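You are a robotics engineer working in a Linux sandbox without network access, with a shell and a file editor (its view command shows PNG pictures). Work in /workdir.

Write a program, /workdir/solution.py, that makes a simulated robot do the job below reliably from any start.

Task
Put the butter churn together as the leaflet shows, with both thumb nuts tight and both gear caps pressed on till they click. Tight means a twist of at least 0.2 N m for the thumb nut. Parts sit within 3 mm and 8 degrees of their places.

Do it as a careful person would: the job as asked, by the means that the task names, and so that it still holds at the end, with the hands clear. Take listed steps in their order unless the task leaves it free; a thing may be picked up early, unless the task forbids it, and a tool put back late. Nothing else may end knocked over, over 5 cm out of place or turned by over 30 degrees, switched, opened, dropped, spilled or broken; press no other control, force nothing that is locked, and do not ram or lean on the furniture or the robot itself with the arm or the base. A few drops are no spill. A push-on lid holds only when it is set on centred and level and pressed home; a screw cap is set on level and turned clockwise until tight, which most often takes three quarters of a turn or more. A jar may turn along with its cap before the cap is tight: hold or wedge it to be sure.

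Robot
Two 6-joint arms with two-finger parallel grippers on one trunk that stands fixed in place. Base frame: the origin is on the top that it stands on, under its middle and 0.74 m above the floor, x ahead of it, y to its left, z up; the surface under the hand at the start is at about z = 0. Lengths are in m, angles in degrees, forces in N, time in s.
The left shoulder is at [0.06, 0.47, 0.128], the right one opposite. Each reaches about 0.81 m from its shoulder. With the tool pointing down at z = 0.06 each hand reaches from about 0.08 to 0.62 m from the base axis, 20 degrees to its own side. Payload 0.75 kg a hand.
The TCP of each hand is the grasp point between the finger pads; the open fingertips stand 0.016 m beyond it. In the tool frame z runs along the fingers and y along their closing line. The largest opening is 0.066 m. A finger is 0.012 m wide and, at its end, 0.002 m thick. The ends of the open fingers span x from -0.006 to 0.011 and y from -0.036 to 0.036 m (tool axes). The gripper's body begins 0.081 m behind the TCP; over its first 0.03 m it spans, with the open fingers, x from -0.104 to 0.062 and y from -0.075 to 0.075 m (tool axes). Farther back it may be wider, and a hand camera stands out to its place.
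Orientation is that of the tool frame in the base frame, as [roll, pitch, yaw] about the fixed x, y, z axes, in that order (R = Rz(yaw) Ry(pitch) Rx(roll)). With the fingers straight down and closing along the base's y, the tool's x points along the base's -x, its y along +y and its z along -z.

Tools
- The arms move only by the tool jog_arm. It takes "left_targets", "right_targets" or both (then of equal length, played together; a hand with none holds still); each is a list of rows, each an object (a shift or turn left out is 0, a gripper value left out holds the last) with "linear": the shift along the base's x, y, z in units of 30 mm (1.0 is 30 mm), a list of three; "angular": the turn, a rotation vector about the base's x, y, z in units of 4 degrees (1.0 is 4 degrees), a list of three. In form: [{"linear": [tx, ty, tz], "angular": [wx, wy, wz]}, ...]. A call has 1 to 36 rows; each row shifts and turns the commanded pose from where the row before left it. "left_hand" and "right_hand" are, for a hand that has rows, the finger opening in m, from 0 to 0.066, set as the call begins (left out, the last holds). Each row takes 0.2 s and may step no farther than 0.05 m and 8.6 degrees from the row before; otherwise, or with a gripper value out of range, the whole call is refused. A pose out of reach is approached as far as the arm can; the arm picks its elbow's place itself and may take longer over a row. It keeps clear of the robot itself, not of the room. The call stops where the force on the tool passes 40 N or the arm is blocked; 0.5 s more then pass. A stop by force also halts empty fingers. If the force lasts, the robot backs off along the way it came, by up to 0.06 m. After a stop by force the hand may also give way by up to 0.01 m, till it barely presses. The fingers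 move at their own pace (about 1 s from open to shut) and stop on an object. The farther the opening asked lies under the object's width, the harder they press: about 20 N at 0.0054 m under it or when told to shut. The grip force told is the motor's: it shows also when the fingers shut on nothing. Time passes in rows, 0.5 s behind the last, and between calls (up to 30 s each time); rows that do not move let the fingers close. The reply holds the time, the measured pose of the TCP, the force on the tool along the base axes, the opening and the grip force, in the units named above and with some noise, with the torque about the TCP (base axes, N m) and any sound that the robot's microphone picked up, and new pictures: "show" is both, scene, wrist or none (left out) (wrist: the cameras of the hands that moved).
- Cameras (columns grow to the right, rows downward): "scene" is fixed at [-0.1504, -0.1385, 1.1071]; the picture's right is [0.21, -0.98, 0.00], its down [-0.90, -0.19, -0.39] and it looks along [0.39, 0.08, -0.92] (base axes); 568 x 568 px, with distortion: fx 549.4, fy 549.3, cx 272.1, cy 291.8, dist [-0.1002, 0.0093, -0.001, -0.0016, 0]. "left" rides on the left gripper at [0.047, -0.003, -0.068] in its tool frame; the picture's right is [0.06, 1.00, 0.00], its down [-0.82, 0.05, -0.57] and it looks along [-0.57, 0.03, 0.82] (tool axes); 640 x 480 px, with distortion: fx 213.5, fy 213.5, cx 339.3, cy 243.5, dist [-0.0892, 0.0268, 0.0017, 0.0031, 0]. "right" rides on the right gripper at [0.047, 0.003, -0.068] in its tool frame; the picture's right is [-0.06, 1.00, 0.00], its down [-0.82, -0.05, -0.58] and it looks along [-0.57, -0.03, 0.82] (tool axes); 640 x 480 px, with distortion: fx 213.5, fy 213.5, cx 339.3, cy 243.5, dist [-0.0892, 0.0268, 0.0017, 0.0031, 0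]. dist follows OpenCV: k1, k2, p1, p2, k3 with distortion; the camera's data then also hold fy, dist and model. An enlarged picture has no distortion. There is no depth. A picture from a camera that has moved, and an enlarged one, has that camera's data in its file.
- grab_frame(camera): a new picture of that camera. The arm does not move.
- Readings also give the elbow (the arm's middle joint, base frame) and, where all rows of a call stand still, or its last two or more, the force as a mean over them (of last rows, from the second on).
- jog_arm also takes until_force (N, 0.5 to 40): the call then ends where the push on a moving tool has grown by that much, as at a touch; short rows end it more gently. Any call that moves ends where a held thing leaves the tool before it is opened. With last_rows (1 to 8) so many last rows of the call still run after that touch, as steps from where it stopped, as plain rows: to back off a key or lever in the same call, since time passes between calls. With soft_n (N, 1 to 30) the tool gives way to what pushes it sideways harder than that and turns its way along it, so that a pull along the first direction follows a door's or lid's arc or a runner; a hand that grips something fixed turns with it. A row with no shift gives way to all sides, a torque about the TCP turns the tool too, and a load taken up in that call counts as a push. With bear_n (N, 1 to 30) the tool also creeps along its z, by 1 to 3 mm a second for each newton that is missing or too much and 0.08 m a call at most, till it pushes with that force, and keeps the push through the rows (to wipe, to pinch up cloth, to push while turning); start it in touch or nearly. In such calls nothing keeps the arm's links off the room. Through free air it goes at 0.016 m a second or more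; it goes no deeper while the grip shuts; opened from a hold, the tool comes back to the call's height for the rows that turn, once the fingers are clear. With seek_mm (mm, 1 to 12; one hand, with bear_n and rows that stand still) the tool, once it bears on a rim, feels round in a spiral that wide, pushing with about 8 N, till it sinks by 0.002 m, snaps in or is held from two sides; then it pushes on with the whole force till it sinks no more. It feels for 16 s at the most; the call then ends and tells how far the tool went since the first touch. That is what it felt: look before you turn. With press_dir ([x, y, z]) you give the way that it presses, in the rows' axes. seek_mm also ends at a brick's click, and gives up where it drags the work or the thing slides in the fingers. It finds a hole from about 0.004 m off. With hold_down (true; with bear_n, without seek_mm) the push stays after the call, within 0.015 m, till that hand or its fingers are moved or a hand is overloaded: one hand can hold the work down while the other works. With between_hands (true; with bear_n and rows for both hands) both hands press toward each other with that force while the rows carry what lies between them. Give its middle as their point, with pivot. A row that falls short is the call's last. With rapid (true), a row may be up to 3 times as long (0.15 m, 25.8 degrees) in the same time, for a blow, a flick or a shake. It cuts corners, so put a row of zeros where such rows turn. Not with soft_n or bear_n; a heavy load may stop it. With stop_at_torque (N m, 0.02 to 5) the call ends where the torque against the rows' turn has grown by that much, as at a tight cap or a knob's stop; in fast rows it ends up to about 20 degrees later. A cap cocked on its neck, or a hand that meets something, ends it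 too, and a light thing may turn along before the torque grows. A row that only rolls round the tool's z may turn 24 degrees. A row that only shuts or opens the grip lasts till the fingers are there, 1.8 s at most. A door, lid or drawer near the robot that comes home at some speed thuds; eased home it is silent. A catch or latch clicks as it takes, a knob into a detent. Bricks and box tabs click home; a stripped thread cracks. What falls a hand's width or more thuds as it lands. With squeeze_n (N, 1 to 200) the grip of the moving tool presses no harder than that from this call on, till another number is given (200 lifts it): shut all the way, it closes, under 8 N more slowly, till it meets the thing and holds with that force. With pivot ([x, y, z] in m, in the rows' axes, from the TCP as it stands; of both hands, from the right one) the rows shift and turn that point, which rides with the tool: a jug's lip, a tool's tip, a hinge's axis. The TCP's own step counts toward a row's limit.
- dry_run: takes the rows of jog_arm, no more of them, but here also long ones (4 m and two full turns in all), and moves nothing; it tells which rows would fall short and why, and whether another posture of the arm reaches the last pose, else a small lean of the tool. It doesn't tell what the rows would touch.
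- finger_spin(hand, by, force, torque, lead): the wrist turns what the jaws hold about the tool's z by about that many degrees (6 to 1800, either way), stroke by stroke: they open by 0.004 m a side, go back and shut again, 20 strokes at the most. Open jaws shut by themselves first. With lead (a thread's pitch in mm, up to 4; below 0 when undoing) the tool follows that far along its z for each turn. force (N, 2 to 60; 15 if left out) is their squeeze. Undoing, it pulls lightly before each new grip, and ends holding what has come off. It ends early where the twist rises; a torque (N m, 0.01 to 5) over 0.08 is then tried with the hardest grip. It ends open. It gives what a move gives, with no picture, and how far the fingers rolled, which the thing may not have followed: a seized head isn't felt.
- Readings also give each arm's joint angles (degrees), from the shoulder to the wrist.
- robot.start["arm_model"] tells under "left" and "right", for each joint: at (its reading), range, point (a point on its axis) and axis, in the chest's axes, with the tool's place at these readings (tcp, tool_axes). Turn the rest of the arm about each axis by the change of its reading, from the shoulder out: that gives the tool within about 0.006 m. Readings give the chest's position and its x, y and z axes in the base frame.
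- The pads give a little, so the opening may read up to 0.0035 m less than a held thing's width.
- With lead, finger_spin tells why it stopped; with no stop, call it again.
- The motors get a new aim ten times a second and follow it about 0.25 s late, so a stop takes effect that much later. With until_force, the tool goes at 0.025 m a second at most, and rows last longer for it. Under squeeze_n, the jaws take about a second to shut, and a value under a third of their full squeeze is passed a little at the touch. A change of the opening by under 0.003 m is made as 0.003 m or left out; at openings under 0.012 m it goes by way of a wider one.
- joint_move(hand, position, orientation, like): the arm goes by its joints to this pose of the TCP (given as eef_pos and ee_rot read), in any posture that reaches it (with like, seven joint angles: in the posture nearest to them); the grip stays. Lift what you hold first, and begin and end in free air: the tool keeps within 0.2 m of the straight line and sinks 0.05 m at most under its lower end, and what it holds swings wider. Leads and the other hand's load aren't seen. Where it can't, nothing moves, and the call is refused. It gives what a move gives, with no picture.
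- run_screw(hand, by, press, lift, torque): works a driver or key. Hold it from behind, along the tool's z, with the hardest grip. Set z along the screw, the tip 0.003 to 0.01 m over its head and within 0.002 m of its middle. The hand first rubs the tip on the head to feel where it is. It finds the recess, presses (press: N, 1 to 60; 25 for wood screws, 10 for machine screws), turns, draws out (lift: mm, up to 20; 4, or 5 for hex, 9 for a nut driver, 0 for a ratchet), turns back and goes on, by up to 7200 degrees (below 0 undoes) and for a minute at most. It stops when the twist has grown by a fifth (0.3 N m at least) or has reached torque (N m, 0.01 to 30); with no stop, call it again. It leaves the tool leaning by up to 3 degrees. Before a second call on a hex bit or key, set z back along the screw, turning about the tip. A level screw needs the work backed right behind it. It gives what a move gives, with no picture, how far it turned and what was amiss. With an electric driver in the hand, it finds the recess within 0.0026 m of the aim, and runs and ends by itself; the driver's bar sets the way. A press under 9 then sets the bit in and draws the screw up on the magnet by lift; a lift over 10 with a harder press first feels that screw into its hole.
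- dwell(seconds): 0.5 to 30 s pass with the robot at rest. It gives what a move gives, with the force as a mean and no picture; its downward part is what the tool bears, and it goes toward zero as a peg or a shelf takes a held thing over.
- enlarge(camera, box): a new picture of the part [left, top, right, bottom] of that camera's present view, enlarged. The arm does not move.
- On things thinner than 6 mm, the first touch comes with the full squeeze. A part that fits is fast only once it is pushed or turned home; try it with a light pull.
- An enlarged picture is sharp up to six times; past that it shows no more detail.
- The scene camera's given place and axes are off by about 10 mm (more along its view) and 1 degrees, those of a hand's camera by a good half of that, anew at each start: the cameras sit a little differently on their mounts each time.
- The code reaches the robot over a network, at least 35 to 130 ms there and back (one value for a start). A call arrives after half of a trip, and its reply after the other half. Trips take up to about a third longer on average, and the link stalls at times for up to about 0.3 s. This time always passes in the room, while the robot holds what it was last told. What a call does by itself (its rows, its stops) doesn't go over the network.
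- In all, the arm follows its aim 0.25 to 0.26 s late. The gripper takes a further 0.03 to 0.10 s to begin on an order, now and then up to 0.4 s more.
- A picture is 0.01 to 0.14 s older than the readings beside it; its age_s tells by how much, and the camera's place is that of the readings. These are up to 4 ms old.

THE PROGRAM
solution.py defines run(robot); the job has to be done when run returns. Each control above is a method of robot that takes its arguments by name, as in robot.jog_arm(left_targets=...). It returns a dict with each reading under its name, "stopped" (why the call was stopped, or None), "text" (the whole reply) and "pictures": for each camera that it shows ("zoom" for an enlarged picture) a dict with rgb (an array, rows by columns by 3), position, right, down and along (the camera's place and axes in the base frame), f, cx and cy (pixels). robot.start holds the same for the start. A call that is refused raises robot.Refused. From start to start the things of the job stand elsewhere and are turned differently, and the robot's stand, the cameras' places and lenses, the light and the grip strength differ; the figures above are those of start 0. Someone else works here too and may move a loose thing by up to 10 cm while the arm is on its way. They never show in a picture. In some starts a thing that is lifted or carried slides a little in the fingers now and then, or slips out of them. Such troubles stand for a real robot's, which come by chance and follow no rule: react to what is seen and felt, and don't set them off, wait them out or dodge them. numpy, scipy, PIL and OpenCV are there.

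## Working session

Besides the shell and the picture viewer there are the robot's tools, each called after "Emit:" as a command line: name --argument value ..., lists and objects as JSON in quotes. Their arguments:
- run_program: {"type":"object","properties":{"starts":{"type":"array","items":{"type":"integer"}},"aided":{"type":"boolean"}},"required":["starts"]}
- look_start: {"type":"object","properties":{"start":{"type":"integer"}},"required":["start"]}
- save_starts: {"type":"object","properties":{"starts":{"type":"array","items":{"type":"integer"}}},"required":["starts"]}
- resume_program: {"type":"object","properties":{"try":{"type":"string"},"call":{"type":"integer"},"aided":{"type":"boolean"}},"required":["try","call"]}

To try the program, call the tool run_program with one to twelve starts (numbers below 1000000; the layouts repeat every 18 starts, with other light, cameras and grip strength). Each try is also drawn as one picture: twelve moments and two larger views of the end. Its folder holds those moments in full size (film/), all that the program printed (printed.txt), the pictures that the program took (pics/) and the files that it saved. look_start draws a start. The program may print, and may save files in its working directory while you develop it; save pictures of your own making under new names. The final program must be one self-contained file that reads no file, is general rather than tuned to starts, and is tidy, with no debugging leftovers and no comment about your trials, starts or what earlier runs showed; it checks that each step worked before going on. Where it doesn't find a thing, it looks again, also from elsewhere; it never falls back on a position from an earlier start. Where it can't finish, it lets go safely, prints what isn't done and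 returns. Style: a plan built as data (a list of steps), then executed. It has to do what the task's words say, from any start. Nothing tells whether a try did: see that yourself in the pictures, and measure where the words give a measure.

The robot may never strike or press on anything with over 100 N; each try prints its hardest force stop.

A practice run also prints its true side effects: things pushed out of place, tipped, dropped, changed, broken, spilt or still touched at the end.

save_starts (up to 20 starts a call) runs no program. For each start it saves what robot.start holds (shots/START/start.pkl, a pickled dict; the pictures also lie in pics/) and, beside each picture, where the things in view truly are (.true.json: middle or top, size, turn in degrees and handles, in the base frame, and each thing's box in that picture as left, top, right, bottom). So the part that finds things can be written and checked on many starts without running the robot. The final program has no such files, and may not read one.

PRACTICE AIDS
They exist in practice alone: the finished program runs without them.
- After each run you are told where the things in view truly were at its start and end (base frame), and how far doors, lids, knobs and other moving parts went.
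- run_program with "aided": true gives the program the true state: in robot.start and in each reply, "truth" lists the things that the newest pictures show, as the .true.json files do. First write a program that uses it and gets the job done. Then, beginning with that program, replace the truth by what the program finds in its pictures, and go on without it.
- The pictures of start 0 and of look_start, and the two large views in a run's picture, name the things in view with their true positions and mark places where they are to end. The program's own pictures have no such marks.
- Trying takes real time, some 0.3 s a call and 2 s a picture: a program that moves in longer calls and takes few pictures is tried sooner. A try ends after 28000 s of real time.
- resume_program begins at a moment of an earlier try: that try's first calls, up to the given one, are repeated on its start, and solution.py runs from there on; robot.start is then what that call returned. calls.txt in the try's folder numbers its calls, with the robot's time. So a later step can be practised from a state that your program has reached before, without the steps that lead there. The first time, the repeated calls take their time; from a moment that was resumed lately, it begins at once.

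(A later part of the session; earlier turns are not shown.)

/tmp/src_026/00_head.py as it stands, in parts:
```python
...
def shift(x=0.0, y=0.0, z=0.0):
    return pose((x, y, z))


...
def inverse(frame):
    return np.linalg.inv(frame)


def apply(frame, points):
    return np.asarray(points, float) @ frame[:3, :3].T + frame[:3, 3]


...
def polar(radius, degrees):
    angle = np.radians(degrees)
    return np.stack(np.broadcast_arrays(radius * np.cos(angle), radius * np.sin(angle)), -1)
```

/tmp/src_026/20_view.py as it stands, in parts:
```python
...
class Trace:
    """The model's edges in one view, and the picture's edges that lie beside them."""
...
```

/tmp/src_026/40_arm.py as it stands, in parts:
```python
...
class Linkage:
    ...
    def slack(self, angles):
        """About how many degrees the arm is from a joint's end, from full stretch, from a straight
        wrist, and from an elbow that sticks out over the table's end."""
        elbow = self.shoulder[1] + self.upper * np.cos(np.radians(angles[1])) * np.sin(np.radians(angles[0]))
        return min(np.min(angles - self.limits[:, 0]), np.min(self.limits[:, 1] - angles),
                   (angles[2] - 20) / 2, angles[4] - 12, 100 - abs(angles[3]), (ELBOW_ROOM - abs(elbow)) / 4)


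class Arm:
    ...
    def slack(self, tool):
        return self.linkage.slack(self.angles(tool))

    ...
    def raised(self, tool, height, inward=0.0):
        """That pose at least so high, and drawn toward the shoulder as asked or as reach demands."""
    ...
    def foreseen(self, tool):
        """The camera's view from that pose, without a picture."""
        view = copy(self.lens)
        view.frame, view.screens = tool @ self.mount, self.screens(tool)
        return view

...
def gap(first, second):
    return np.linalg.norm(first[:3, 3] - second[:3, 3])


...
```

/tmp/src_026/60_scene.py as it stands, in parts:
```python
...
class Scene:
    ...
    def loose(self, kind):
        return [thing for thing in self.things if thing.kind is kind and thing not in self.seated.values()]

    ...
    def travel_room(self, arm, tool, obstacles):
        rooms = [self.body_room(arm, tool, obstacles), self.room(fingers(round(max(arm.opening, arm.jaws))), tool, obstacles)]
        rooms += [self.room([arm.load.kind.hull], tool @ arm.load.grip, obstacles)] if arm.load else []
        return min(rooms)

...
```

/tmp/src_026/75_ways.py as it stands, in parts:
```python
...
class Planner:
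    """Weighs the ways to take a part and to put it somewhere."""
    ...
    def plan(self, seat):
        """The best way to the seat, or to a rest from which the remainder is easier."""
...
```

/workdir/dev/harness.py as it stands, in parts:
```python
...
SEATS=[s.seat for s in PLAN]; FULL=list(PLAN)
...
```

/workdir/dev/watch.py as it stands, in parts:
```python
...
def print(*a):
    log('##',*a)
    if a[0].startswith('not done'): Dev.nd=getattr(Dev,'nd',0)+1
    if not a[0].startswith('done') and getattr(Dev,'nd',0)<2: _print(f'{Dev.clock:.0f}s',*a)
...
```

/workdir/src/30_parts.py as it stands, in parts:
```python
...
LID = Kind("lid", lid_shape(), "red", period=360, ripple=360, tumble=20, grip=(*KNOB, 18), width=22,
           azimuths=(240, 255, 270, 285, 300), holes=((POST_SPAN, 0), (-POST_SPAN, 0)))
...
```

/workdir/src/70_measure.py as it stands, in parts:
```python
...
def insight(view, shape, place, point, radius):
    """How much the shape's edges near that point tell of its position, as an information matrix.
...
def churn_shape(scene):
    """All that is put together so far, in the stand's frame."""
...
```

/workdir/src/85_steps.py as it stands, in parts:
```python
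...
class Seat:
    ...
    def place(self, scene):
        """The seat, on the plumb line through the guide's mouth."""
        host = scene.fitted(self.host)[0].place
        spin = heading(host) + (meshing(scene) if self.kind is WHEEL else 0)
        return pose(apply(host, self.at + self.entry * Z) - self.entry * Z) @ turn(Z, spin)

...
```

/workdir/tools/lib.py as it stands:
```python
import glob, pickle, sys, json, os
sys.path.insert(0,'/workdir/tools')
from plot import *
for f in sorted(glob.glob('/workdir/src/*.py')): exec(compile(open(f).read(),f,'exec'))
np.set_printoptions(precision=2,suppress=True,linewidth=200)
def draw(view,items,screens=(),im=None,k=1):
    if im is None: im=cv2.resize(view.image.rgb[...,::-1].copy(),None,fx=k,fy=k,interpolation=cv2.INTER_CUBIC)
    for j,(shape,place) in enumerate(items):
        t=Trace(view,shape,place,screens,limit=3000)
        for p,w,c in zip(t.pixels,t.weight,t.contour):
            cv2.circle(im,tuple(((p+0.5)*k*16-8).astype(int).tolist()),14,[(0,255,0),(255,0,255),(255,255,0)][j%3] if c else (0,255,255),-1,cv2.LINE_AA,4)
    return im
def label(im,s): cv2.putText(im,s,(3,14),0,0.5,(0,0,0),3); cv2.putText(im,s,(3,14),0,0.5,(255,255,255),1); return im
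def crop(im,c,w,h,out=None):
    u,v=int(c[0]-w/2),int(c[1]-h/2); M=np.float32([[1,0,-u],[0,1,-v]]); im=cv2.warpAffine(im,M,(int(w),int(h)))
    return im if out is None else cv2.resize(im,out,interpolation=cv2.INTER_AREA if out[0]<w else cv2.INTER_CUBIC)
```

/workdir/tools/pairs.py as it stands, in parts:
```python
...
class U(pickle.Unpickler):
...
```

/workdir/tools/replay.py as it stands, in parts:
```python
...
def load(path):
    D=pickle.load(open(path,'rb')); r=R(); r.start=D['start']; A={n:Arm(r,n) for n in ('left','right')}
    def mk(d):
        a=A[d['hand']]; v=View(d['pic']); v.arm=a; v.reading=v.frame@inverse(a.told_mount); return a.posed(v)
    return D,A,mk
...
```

```bash
cd /workdir && cat src/20_view.py src/10_shape.py | head -330
```

```text
# ---------------------------------------------------------------- pictures and fitting

@dataclass(eq=False)
class Image:
    rgb: np.ndarray

    @lru_cache(maxsize=8)
    def blurred(self, sigma):
        return cv2.GaussianBlur(self.rgb.astype(np.float32), (0, 0), sigma)

    @lru_cache(maxsize=3)
    def edge_layers(self, pitch):
        """For eight directions: how clearly the thinned image has an edge across it nearby."""
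        image = self.blurred(0.8 * pitch)[::pitch, ::pitch]
        level = np.linalg.norm(image, axis=2) + 40
        du, dv = (cv2.Sobel(image, cv2.CV_32F, *order, scale=0.25) for order in ((1, 0), (0, 1)))
        uu, vv, uv = (np.sum(a * b, 2) / level ** 2 for a, b in ((du, du), (dv, dv), (du, dv)))
        power = uu + vv
        clarity = power / (power + 0.06 ** 2)
        layers = (clarity * ((c * c * uu + 2 * c * s * uv + s * s * vv) / (power + 1e-9)) ** 4
                  for c, s in polar(1, np.arange(8) * 22.5).astype(np.float32))
        return [cv2.GaussianBlur(layer, (0, 0), 0.8) - 0.5 * cv2.blur(layer, (15, 15)) for layer in layers]


class View:
    """One picture with its lens; `frame` is the camera's pose."""

    def __init__(self, picture, frame=None):
        self.image = Image(picture["rgb"])
        self.height, self.width = picture["rgb"].shape[:2]
        self.focal = np.array([picture["f"], picture.get("fy", picture["f"])])
        self.centre = np.array([picture["cx"], picture["cy"]])
        self.distortion = np.array(picture.get("dist", np.zeros(5)), float)
        axes = np.c_[picture["right"], picture["down"], picture["along"]]
        self.frame = frame if frame is not None else pose(
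            np.array(picture["position"]) * 1000, Rotation.from_matrix(axes).as_matrix())
        self.free = np.ones((self.height, self.width), np.uint8)
        self.screens = []

    def cover(self, hulls, frame):
        """Marks what those solids hide."""
        for hull in hulls:
            corners = apply(frame, hull.corners)
            points = (corners[:, None] + np.linspace(0, 1, 12)[:, None, None, None] * (corners - corners[:, None])).reshape(-1, 3)
            pixels = self.project(points[unit(points - self.eye) @ self.frame[:3, 2] > 0.35])
            outline = cv2.convexHull(np.clip(pixels, -3000, 3000).astype(np.int32))
            cv2.fillConvexPoly(self.free, outline, 0)
            cv2.polylines(self.free, [outline], True, 0, 5)

    @property
    def eye(self):
        return self.frame[:3, 3]

    def shifted(self, way):
        result = copy(self)
        result.frame = pose(way) @ self.frame
        return result

    def project(self, points):
        local = (np.asarray(points, float) - self.eye) @ self.frame[:3, :3]
        x, y = np.moveaxis(local[..., :2] / np.maximum(local[..., 2:], 1e-3), -1, 0)
        if self.distortion.any():
            k1, k2, p1, p2, k3 = self.distortion
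            square = np.minimum(x * x + y * y, 8.0)
            gain = 1 + square * (k1 + square * (k2 + square * k3))
            x, y = (x * gain + 2 * p1 * x * y + p2 * (square + 2 * x * x),
                    y * gain + 2 * p2 * x * y + p1 * (square + 2 * y * y))
        return np.stack([x, y], -1) * self.focal + self.centre

    def rays(self, pixels):
        flat = ((np.asarray(pixels, float) - self.centre) / self.focal).reshape(-1, 1, 2)
        if self.distortion.any():
            flat = cv2.undistortPointsIter(flat, np.eye(3), self.distortion, None, None, (3, 30, 1e-7))
        return unit(np.c_[flat[:, 0], np.ones(len(flat))]) @ self.frame[:3, :3].T

    def on_level(self, pixel, height):
        ray = self.rays(pixel)[0]
        return self.eye + ray * (height - self.eye[2]) / ray[2]

    def shows(self, points):
        pixels = self.project(points).round()
        inside = np.all((pixels > 3) & (pixels < np.array([self.width, self.height]) - 4), -1)
        inside &= unit(points - self.eye) @ self.frame[:3, 2] > 0.4
        columns, rows = (pixels * inside[:, None]).astype(int).T
        return inside & (self.free[rows, columns] > 0)

    def colours(self, pixels, sigma=1.0):
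        grid = np.asarray(pixels, np.float32)
        found = cv2.remap(self.image.blurred(sigma), grid.reshape(len(grid), -1, 2), None, cv2.INTER_LINEAR,
                          borderMode=cv2.BORDER_REPLICATE)
        return found.reshape(grid.shape[:-1] + (3,))

    def scale(self, point):
        """Pixels for each mm at that point."""
        ray = unit(point - self.eye)
        return np.linalg.norm(self.project(point + unit(np.cross(ray, self.frame[:3, 1]))) - self.project(point))


class Trace:
    """The model's edges in one view, and the picture's edges that lie beside them."""

    def __init__(self, view, shape, place, screens=(), limit=500):
        self.view = view
        points, tangents, outward, weight, contour = shape.outline(apply(inverse(place), view.eye))
        world = apply(place, points)
        keep = np.flatnonzero(view.shows(world))
        for screen, frame in (*view.screens, *screens):
            back = inverse(frame)
            keep = keep[~screen.hides(apply(back, world[keep]), apply(back, view.eye))]
        if len(keep) > limit:
            keep = keep[np.linspace(0, len(keep) - 1, limit).astype(int)]
        self.points, self.weight, self.contour = points[keep], weight[keep], contour[keep]
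        self.pixels = view.project(world[keep])
        self.along = unit(view.project(apply(place, self.points + 0.1 * tangents[keep])) - self.pixels)
        self.normals = self.along[:, ::-1] * [1, -1]
        out = view.project(apply(place, self.points + 0.1 * outward[keep])) - self.pixels
        self.normals *= np.where(np.sum(out * self.normals, 1) < 0, -1, 1)[:, None]
        self.offsets = self.strength = None

    def search(self, reach):
        """Finds the steps in colour across each edge, up to `reach` pixels to both sides."""
        pitch = max(1, int(reach / 7))
        stations = np.arange(-int(reach / pitch) - 2, int(reach / pitch) + 3) * pitch
        line = self.pixels[:, None] + stations[:, None] * self.normals[:, None]
        sigma = 0.8 * min(pitch, 3)
        profile = sum(self.view.colours(line + k * pitch * self.along[:, None], sigma) for k in (-1.5, 0, 1.5)) / 3
        slope = np.linalg.norm(profile[:, 2:] - profile[:, :-2], axis=2)
        before, here, after = slope[:, :-2], slope[:, 1:-1], slope[:, 2:]
        peak = (here > before) & (here >= after)
        self.offsets = stations[2:-2] + pitch * peak * (after - before) / (2 * (2 * here - before - after) + 1e-6)
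        contrast = here / (np.linalg.norm(profile[:, 2:-2], axis=2) + 40)
        self.strength = peak * contrast ** 2 / (contrast ** 2 + 0.05 ** 2) * (0.75 + 0.25 * np.minimum(contrast / 0.3, 1))
        return self

    def pulls(self, place, width):
        """For each sample: how far the picture's edge lies off it, and how surely."""
        drift = np.sum((self.view.project(apply(place, self.points)) - self.pixels) * self.normals, 1)
        gaps = self.offsets - drift[:, None]
        votes = self.strength * np.exp(-0.5 * (gaps / width) ** 2)
        total = votes.sum(1)
        return np.sum(votes * gaps, 1) / (total + 1e-9), total / (total + 0.15), votes.max(1)

    def jacobian(self, place):
        base = self.view.project(apply(place, self.points))
        slopes = np.stack([np.sum((self.view.project(apply(place, self.points + 0.01 * axis)) - base)
                                  * self.normals, 1) * 100 for axis in (X, Y, Z)], 1)
        return np.c_[slopes, np.cross(self.points, slopes)]


@dataclass
class Fit:
    place: np.ndarray
    score: float
    count: float
    information: np.ndarray


def firmness(across, along, tilt, spin):
    """The information matrix of a guess that is good to so many mm and degrees (own axes)."""
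    return np.diag(np.r_[across, across, along, np.radians([tilt, tilt, spin])] ** -2.0)


def fit(views, shape, place, prior, reaches=(14, 7, 4, 3), screens=(), anchor=None):
    """Moves the shape till its edges lie on those of the pictures."""
    anchor = place if anchor is None else anchor
    score, count, information = 0.0, 0.0, np.zeros((6, 6))
    for reach in reaches:
        traces = [Trace(view, shape, place, screens) for view in views]
        traces = [trace.search(reach) for trace in traces if len(trace.points)]
        if not traces:
            return Fit(place, 0.0, 0.0, np.zeros((6, 6)))
        slopes = np.vstack([trace.jacobian(place) for trace in traces])
        weight = np.concatenate([trace.weight for trace in traces])
        for width in reach * np.array([0.5, 0.45, 0.4, 0.35, 0.3]):
            gaps, trust, best = np.hstack([trace.pulls(place, width) for trace in traces])
            weighted = slopes.T * weight * trust / (4 * width ** 2)
            information = weighted @ slopes
            step = np.linalg.solve(information + prior, weighted @ gaps + prior @ difference(place, anchor))
            place = moved(place, step)
        count = weight.sum()
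        score = weight @ best / count
    return Fit(place, score, count, information)


def slide(view, shape, place, reach, screens=(), keep=1):
    """Tries the shape at all shifts across the line of sight, up to `reach` mm; gives the best
    places, each with its score."""
    trace = Trace(view, shape, place, screens, limit=160)
    if len(trace.points) < 8:
        return []
    middle = apply(place, trace.points.mean(0))
    scale = view.scale(middle)
    pitch = int(np.clip(round(np.ptp(trace.pixels, axis=0).max() / 60), 1, 4))
    span = int(min(reach * scale, 250) / pitch) + 1
    layers = view.image.edge_layers(pitch)
    total = np.zeros((2 * span + 1, 2 * span + 1), np.float32)
    kinds = np.round(np.arctan2(trace.normals[:, 1], trace.normals[:, 0]) / np.pi * len(layers)).astype(int)
    for (u, v), kind, weight in zip(np.round(trace.pixels / pitch).astype(int), kinds, trace.weight):
        top, left = max(span - v, 0), max(span - u, 0)
        patch = layers[kind % len(layers)][v - span + top:v + span + 1, u - span + left:u + span + 1]
        total[top:top + patch.shape[0], left:left + patch.shape[1]] += weight * patch
    total /= trace.weight.sum()
    rows, columns = np.nonzero(total == cv2.dilate(total, np.ones((7, 7))))
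    found = []
    for i in np.argsort(-total[rows, columns])[:keep]:
        ray = view.rays(view.project(middle) + (np.array([columns[i], rows[i]]) - span) * pitch)[0]
        offset = view.eye + ray * np.linalg.norm(middle - view.eye) - middle
        found.append((float(total[rows[i], columns[i]]), pose(offset) @ place))
    return found


# ---------------------------------------------------------------- edge models

class Shape:
    """A rigid thing: sample points on its edges, and the solids that may hide them.

    An edge sample holds the centre of its rounding, its tangent, the normals of its two faces,
    the radius of the rounding and a weight. A sample on a round flank has no face normals; the
    sign of its radius tells which of the two outlines it stands for.
    """

    def __init__(self, spacing):
        self.spacing = spacing
        self.edges = np.zeros((0, 14))
        self.tubes = []
        self.prisms = []

    def _add(self, points, tangents, first, second, radius, weight):
        points, tangents, first, second = np.broadcast_arrays(points, tangents, first, second)
        centres = points - radius * (first + second) / (1 + np.sum(first * second, 1))[:, None]
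        rest = np.tile([radius, weight], (len(points), 1))
        if weight > 0:
            self.edges = np.vstack([self.edges, np.hstack([centres, tangents, first, second, rest])])

    def _stations(self, length, least=1):
        count = max(least, int(round(length / self.spacing)))
        return (np.arange(count)[:, None] + 0.5) / count

    def turned(self, outer, inner=(), at=(0, 0), weight=1.0, solid=True):
        """A body of revolution from the bottom up: rows of radius, height[, rounding[, weight]]."""
        outer, inner = ([tuple(row) + (0.0, 1.0)[len(row) - 2:] for row in rows] for rows in (outer, inner))
        core = inner[::-1] or [(0, outer[-1][1], 0, 0), (0, outer[0][1], 0, 0)]
        profile = np.array(outer + core, float)
        sides = np.roll(profile[:, :2], -1, 0) - profile[:, :2]
        normals = unit(sides[:, ::-1] * [1, -1])
        centre = np.r_[at, 0.0]
        for i, (radius, height, rounding, share) in enumerate(profile):
            around = 360 * self._stations(2 * np.pi * radius, 16)[:, 0]
            out = np.c_[polar(1, around), 0 * around]
            first, second = (out * n[0] + Z * n[1] for n in (normals[i - 1], normals[i]))
            self._add(centre + radius * out + height * Z, np.cross(Z, out), first, second, rounding, share * weight)
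        for (r0, z0, *_), (r1, z1, *_) in zip(outer, outer[1:]):
            if z1 - z0 > 2.5 and abs(r1 - r0) < 0.2 * (z1 - z0):
                along = 0.1 + 0.8 * self._stations(z1 - z0, 2)
                for radius in (r0 + r1) / 2 * np.array([1, -1]):
                    self._add(centre + (z0 + along * (z1 - z0)) * Z, Z, 0 * Z, 0 * Z, radius, weight)
        levels = np.unique(profile[:, 1]) if solid else []
        for z0, z1 in zip(levels, levels[1:]):
            ends = [z0 + 1e-6, z1 - 1e-6]
            outside, bore = (np.interp(ends, *np.array(rows)[:, 1::-1].T) for rows in (outer, core[::-1]))
            self.tubes.append((*at, z0, z1, outside.min(), bore.max()))
        return self

    def prism(self, loops, z0, z1, rounding=0.0, weight=1.0, upright=True, foot=0.5, gap=()):
        """Outlines drawn up from z0 to z1: the outer one counter-clockwise, holes clockwise. A gap
        is a hole without edges of its own."""
        walls = [np.c_[gap, np.roll(gap, -1, 0) - gap]] if len(gap) else []
        for loop in loops:
            start = np.c_[loop, np.zeros(len(loop))]
            sides = np.roll(start, -1, 0) - start
            normals = unit(np.cross(sides, Z))
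            walls.append(np.c_[start[:, :2], sides[:, :2]])
            for i, (corner, side, normal) in enumerate(zip(start, sides, normals)):
                length = np.linalg.norm(side)
                along = corner + side * (0.5 + (self._stations(length) - 0.5) * (1 - 2 * rounding / length))
                self._add(along + z1 * Z, unit(side), normal, Z, rounding, weight)
                self._add(along + z0 * Z, unit(side), normal, -Z, rounding, weight * foot)
                if upright and np.cross(normals[i - 1], normal)[2] > 0.5:
                    heights = z0 + (0.1 + 0.8 * self._stations(z1 - z0)) * (z1 - z0)
                    self._add(corner + heights * Z, Z, normals[i - 1], normal, rounding, weight)
        self.prisms.append((np.vstack(walls), z0, z1, rounding))
        return self

    def wire(self, corners):
        """A line of edges that always shows as an outline."""
        for start, end in zip(np.array(corners[:-1], float), np.array(corners[1:], float)):
            along = 0.05 + 0.9 * self._stations(np.linalg.norm(end - start))
            self._add(start + along * (end - start), unit(end - start), 0 * Z, 0 * Z, 1e-6, 1.0)
        return self

    def joined(self, other, place=np.eye(4), weight=1.0):
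        """This shape together with another that stands upright at the given place."""
        both = Shape(self.spacing)
        edges = other.edges.copy()
        edges[:, :12] = (edges[:, :12].reshape(-1, 3) @ place[:3, :3].T).reshape(-1, 12)
        edges[:, :3] += place[:3, 3]
        edges[:, 13] *= weight
        flat, (dx, dy, dz) = place[:2, :2], place[:3, 3]
        both.edges = np.vstack([self.edges, edges[edges[:, 13] > 0]])
        both.tubes = self.tubes + [(*(flat @ [x, y] + [dx, dy]), z0 + dz, z1 + dz, radius, bore)
                                   for x, y, z0, z1, radius, bore in other.tubes]
        both.prisms = self.prisms + [(np.c_[w[:, :2] @ flat.T + [dx, dy], w[:, 2:] @ flat.T], z0 + dz, z1 + dz, r)
                                     for w, z0, z1, r in other.prisms]
        return both

    def balls(self):
        """Points with radii that stand for the thing when it is an obstacle."""
        slim = self.edges[np.abs(self.edges[:, 12]) < 14]
        _, chosen = np.unique(np.round(slim[:, :3] / 3), axis=0, return_index=True)
        return np.c_[slim[chosen, :3], np.abs(slim[chosen, 12])]

    def hides(self, points, eye):
        """Which of the points lie behind or in a solid, seen from the eye (own frame)."""
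        hidden = np.zeros(len(points), bool)
        rays = eye - points
        climb = np.where(np.abs(rays[:, 2]) < 1e-6, 1e-6, rays[:, 2])

        def within(z0, z1):
            ends = np.clip(np.sort((np.array([[z0], [z1]]) - points[:, 2]) / climb, 0), 0, 1)
            which = np.flatnonzero((ends[1] > ends[0]) & ~hidden)
            first, last = (points[which, :2] + end[which, None] * rays[which, :2] for end in ends)
            return which, first, last - first

        for x, y, z0, z1, radius, bore in self.tubes:
            which, start, run = within(z0, z1)
            start = start - [x, y]
            share = np.clip(-np.sum(start * run, 1) / (np.sum(run * run, 1) + 1e-12), 0, 1)
            nearest = np.linalg.norm(start + share[:, None] * run, axis=1)
```

```bash
cd /workdir && cat tools/plans.py | head -40; cat > /tmp/lidview.py <<'E'
exec(open('/workdir/tools/pairs.py').read())
for d in sorted(glob.glob('runs/02[69]_*')):
    scene,_=U(open(d+'/state_3.pkl','rb')).load()
    seat=SEATS[4]; thing=scene.loose(LID)[0]; place=seat.place(scene)
    way=Planner(scene,thing).plan(seat)
    if not way.direct:
        thing.place=way.end; way=Planner(scene,thing).plan(seat)
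    arm=way.arm; arm.load=thing; thing.grip=way.grip; arm.opening=arm.jaws=21
    tool=way.end@inverse(way.grip); base=arm.raised(tool,tool[2,3]+seat.entry+28)
    stand=scene.things[0]; shape=churn_shape(scene); points=apply(place,[(*h,seat.entry-5) for h in LID.holes]); radius=32
    obstacles=scene.obstacles(); out=[]
    for extra in ([],[*polar(110,np.arange(12)*30)],[*polar(110,np.arange(12)*30),*polar(150,np.arange(12)*30)]):
        options=[]
        for offset in [(0, 0), *polar(22, np.arange(4) * 90), *polar(45, np.arange(8) * 45 + 22), *polar(75, np.arange(8) * 45),*extra]:
            tools = (shift(*offset, up) @ base for up in (0, 20, 45, 80))
            tool = next((t for t in tools if arm.slack(t) > 2 and scene.travel_room(arm, t, obstacles) > 17), None)
            if tool is not None:
                options.append((tool, np.array([insight(arm.foreseen(tool), shape, stand.place, point, 0.7 * radius) for point in points])))
        two=min(combinations(options, 2), key=lambda two: np.einsum("kii->", np.linalg.inv(two[0][1] + two[1][1])))
        s=np.sqrt(np.einsum("kii->k", np.linalg.inv(two[0][1] + two[1][1])))
        out.append(f"{len(options)} sig {s.round(2)} off {[int(gap(t,base)) for t,_ in two]}")
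    print(d[-7:],arm.name,*out,sep=' | ',flush=True)
E
python3 /tmp/lidview.py
```

```text
# offline: what the planner does in each layout (truth places, nominal arms)
exec(open('/workdir/tools/lib.py').read())
import time
exec(open('/workdir/dev/harness.py').read()); exec(open('/workdir/dev/watch.py').read()); print=_print
class R:
    def dry_run(s,**k): return {'text':''}
def layout(s):
    r=R(); r.start=pickle.load(open(f'/workdir/shots/{s}/start.pkl','rb')); T=json.load(open(f'/workdir/shots/{s}/pics/000_scene.true.json')); T=T if isinstance(T,list) else T['things']
    scene=Scene(r); scene.boards={t['name']:true_place(t) for t in T if t['name'] in BOARDS}
    for t in T:
        if t['name']=='churn stand': scene.things.insert(0,Thing(STAND,true_place(t),fitted=True))
        elif t['name'] in NAMES: scene.things.append(Thing(NAMES[t['name']],true_place(t)))
        if t['name']=='churn leaflet': scene.clutter=placed(true_place(t)@turn(Z,90)@shift(-96),LEAFLET_BALLS)
    for t in scene.things:
        if t.kind not in (STAND,SHAFT): t.place[2,3]=scene.ground(t.place[None,:3,3])[0]
    return scene
def play(scene,seat,th):
    for _ in range(4):
        way=Planner(scene,th).plan(seat)
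        if way.arm is None: break
        th.place=way.end
        if angle_between(th.place[:3,2],Z)<45: th.place=pose(np.r_[th.middle[:2],apply(th.place,th.kind.hull.corners)[:,2].min()])@turn(Z,heading(th.place))
        if way.direct: break
    p=seat.place(scene); th.place=pose(p[:3,3],way.end if way.arm else p); th.fitted=True; scene.seated[seat]=th
if __name__=='__main__':
  for s in map(int,sys.argv[1:]):
    scene=layout(s); print('layout',s,scene.things[0].place[:2,3])
    for seat in dict.fromkeys(SEATS):
        if scene.loose(seat.kind): play(scene,seat,scene.loose(seat.kind)[0])
[0 0s]   WAY lid [ 416. -340.   33.] right cost 8.1 jaws 38 pick az 152 slant 1 slack 32 | end az 154 slant 0 slack 21 at [324. -54. 122.] 0.1s
_start1 | right | 19 sig [2.38 2.23] off [44, 75] | 26 sig [2.38 2.23] off [44, 75] | 32 sig [2.38 2.23] off [44, 75]
[0 0s]   WAY lid [ 425. -515.   32.] right cost 8.8 jaws 38 pick az -165 slant 1 slack 20 | end az -165 slant 0 slack 25 at [ 320. -239.  121.] 0.1s
start14 | right | 21 sig [1.34 0.47] off [75, 75] | 33 sig [0.95 0.36] off [75, 109] | 42 sig [0.62 0.4 ] off [75, 150]
[0 0s]   WAY lid [ 403. -381.   33.] right cost 8.0 jaws 38 pick az -70 slant 1 slack 27 | end az -145 slant 0 slack 26 at [270. -57. 121.] 0.2s
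start15 | right | 21 sig [3.33 3.05] off [75, 75] | 28 sig [1.25 1.46] off [75, 109] | 34 sig [1.25 1.46] off [75, 109]
[0 0s]   WAY lid [ 456. -417.   32.] right cost 7.5 jaws 38 pick az 84 slant 1 slack 32 | end az 164 slant 0 slack 22 at [307. -47. 122.] 0.1s
start16 | right | 19 sig [3.01 3.01] off [44, 75] | 25 sig [3.01 3.01] off [44, 75] | 30 sig [3.01 3.01] off [44, 75]
[0 0s]   WAY lid [ 427. -311.   32.] right cost 8.0 jaws 38 pick az 151 slant 1 slack 35 | end az 161 slant 0 slack 21 at [327. -50. 121.] 0.1s
_start2 | right | 19 sig [2.3  3.48] off [44, 75] | 26 sig [2.3  3.48] off [44, 75] | 31 sig [2.3  3.48] off [44, 75]
[0 0s]   WAY lid [ 419. -368.   33.] right cost 10.1 jaws 38 pick az 5 slant 2 slack 34 | end az 162 slant 0 slack 11 at [328.  -4. 122.] 0.2s
_start3 | right | 12 sig [5.65 0.6 ] off [75, 75] | 17 sig [5.65 0.6 ] off [75, 75] | 20 sig [5.65 0.6 ] off [75, 75]
[0 0s]   WAY lid [ 434. -416.   32.] right cost 7.8 jaws 38 pick az 150 slant 1 slack 27 | end az 150 slant 0 slack 31 at [ 329. -141.  121.] 0.1s
_start4 | right | 21 sig [2.53 7.78] off [77, 77] | 33 sig [0.54 0.58] off [110, 111] | 41 sig [0.54 0.51] off [111, 150]
[0 0s]   WAY lid [ 464. -491.   34.] right cost 7.7 jaws 38 pick az 125 slant 2 slack 23 | end az 150 slant 0 slack 33 at [ 317. -148.  120.] 0.1s
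_start7 | right | 21 sig [2.87 2.96] off [75, 75] | 33 sig [0.7  0.73] off [75, 110] | 43 sig [0.7  0.73] off [75, 110]
[0 0s]   WAY lid [ 375. -268.   34.] right cost 8.5 jaws 38 pick az 150 slant 1 slack 37 | end az 159 slant 0 slack 17 at [274.   1. 121.] 0.1s
_start0 | right | 13 sig [1.41 8.57] off [22, 75] | 17 sig [1.41 8.57] off [22, 75] | 21 sig [4.44 4.29] off [110, 150]
[0 0s]   WAY lid [ 462. -374.   31.] right cost 7.7 jaws 38 pick az 72 slant 1 slack 35 | end az 149 slant 0 slack 19 at [319. -41. 122.] 0.2s
start10 | right | 18 sig [2.56 3.14] off [44, 75] | 24 sig [2.56 3.14] off [44, 75] | 30 sig [2.56 3.14] off [44, 75]
[0 0s]   WAY lid [ 424. -376.   33.] right cost 7.5 jaws 38 pick az 60 slant 1 slack 35 | end az 147 slant 0 slack 20 at [316. -44. 122.] 0.1s
start11 | right | 19 sig [2.64 3.32] off [44, 75] | 25 sig [2.64 3.32] off [44, 75] | 31 sig [2.64 3.32] off [44, 75]
[0 0s]   WAY lid [ 359. -212.   34.] right cost 9.0 jaws 38 pick az -28 slant 1 slack 33 | end az 150 slant 0 slack 14 at [273.  10. 123.] 0.2s
start12 | right | 13 sig [0.7  9.86] off [22, 75] | 17 sig [2.99 4.64] off [110, 109] | 21 sig [2.99 4.64] off [110, 109]
[0 0s]   WAY lid [ 395. -353.   33.] right cost 9.4 jaws 38 pick az -25 slant 1 slack 31 | end az -150 slant 0 slack 13 at [291.   6. 121.] 0.2s
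start13 | right | 13 sig [6.75 2.21] off [75, 74] | 18 sig [0.72 3.68] off [45, 109] | 22 sig [0.72 3.68] off [45, 109]
[0 0s]   WAY lid [ 354. -241.   33.] right cost 8.1 jaws 38 pick az -19 slant 1 slack 36 | end az 174 slant 0 slack 16 at [279.   1. 122.] 0.2s
start17 | right | 13 sig [2.53 5.45] off [22, 75] | 17 sig [2.53 5.45] off [22, 75] | 21 sig [0.72 5.47] off [75, 150]
[0 0s]   WAY lid [ 356. -331.   33.] right cost 9.5 jaws 38 pick az 152 slant 0 slack 30 | end az 150 slant 0 slack 13 at [297.   1. 122.] 0.2s
_start5 | right | 13 sig [6.91 3.55] off [22, 75] | 17 sig [4.82 5.04] off [110, 109] | 21 sig [0.98 1.91] off [75, 149]
[0 0s]   WAY lid [ 391. -270.   33.] right cost 10.8 jaws 38 pick az 148 slant 1 slack 39 | end az 145 slant 0 slack 11 at [321.  -3. 123.] 0.2s
_start6 | right | 12 sig [ 2.07 10.22] off [45, 75] | 18 sig [3.97 3.38] off [75, 109] | 21 sig [3.97 3.38] off [75, 109]
[0 0s]   WAY lid [ 443. -340.   35.] right cost 7.9 jaws 38 pick az 73 slant 0 slack 33 | end az 165 slant 0 slack 18 at [319. -36. 121.] 0.2s
_start8 | right | 18 sig [3.38 4.27] off [44, 74] | 23 sig [3.38 3.82] off [44, 110] | 27 sig [3.38 3.82] off [44, 110]
[0 0s]   WAY lid [ 423. -296.   32.] right cost 8.0 jaws 38 pick az 154 slant 0 slack 37 | end az 150 slant 0 slack 20 at [320. -43. 122.] 0.1s
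_start9 | right | 19 sig [2.44 3.33] off [44, 75] | 25 sig [2.44 3.33] off [44, 75] | 31 sig [2.44 3.33] off [44, 75]
```

```bash
cd /workdir && cat > /tmp/lidview.py <<'E'
exec(open('/workdir/tools/pairs.py').read())
log=lambda *a:None
for d in sorted(glob.glob('runs/02[69]_*')):
    scene,_=U(open(d+'/state_3.pkl','rb')).load()
    seat=SEATS[4]; thing=scene.loose(LID)[0]; place=seat.place(scene)
    way=Planner(scene,thing).plan(seat)
    arm=way.arm; arm.load=thing; thing.grip=way.grip; arm.opening=arm.jaws=21
    tool=way.end@inverse(way.grip); base=arm.raised(tool,tool[2,3]+seat.entry+28)
    stand=scene.things[0]; shape=churn_shape(scene); points=[stand.middle]; radius=100
    obstacles=scene.obstacles(); out=[]
    for extra in ([],[*polar(120,np.arange(8)*45+22)],[*polar(120,np.arange(8)*45+22),*polar(170,np.arange(8)*45)]):
        options=[]
        for offset in [(0, 0), *polar(22, np.arange(4) * 90), *polar(45, np.arange(8) * 45 + 22), *polar(75, np.arange(8) * 45),*extra]:
            tools = (shift(*offset, up) @ base for up in (0, 20, 45, 80))
            tool = next((t for t in tools if arm.slack(t) > 2 and scene.travel_room(arm, t, obstacles) > 17), None)
            if tool is not None:
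                options.append((tool, np.array([insight(arm.foreseen(tool), shape, stand.place, point, 0.7 * radius) for point in points])))
        two=min(combinations(options, 2), key=lambda two: np.einsum("kii->", np.linalg.inv(two[0][1] + two[1][1])))
        n=[int(Trace(arm.foreseen(t),shape,stand.place,limit=5000).weight.sum()) for t,_ in two]
        best=max(int(Trace(arm.foreseen(t),shape,stand.place,limit=5000).weight.sum()) for t,_ in options)
        out.append(f"n {n} max {best} off {[int(gap(t,base)) for t,_ in two]}")
    print(d[-7:],arm.name,*out,sep=' | ',flush=True)
E
python3 /tmp/lidview.py
```

```text
_start1 | right | n [129, 69] max 129 off [44, 44] | n [305, 166] max 305 off [120, 120] | n [305, 166] max 348 off [120, 120]
start14 | right | n [90, 147] max 147 off [75, 74] | n [348, 375] max 375 off [120, 119] | n [375, 289] max 375 off [119, 170]
start15 | right | n [83, 300] max 300 off [22, 74] | n [53, 518] max 518 off [45, 120] | n [53, 795] max 795 off [45, 170]
start16 | right | n [99, 66] max 157 off [44, 75] | n [281, 130] max 281 off [119, 120] | n [130, 380] max 380 off [120, 170]
_start2 | right | n [183, 81] max 183 off [44, 44] | n [279, 137] max 279 off [119, 120] | n [183, 397] max 397 off [44, 170]
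_start3 | right | n [74, 91] max 128 off [0, 75] | n [365, 356] max 365 off [119, 119] | n [74, 435] max 435 off [0, 170]
_start4 | right | n [57, 250] max 250 off [49, 77] | n [480, 258] max 480 off [119, 119] | n [480, 258] max 480 off [119, 119]
_start7 | right | n [81, 234] max 234 off [22, 74] | n [388, 295] max 388 off [119, 119] | n [388, 295] max 388 off [119, 119]
_start0 | right | n [120, 68] max 120 off [22, 75] | n [275, 135] max 275 off [119, 120] | n [135, 370] max 370 off [120, 170]
start10 | right | n [106, 120] max 131 off [22, 44] | n [279, 230] max 279 off [119, 120] | n [279, 230] max 279 off [119, 120]
start11 | right | n [130, 53] max 147 off [44, 44] | n [260, 254] max 260 off [120, 120] | n [260, 254] max 276 off [120, 120]
start12 | right | n [16, 67] max 88 off [22, 75] | n [270, 205] max 270 off [119, 120] | n [270, 205] max 270 off [119, 120]
start13 | right | n [45, 286] max 286 off [0, 74] | n [286, 469] max 469 off [74, 120] | n [286, 469] max 775 off [74, 120]
start17 | right | n [26, 72] max 104 off [22, 75] | n [305, 289] max 305 off [119, 120] | n [26, 449] max 449 off [22, 170]
_start5 | right | n [94, 98] max 98 off [22, 75] | n [317, 206] max 317 off [119, 120] | n [317, 206] max 383 off [119, 120]
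_start6 | right | n [83, 74] max 108 off [22, 75] | n [108, 198] max 198 off [44, 119] | n [198, 230] max 277 off [119, 170]
_start8 | right | n [95, 79] max 101 off [75, 75] | n [327, 115] max 327 off [119, 120] | n [115, 424] max 424 off [120, 170]
_start9 | right | n [135, 53] max 139 off [44, 44] | n [234, 244] max 244 off [119, 120] | n [234, 244] max 267 off [119, 120]
```

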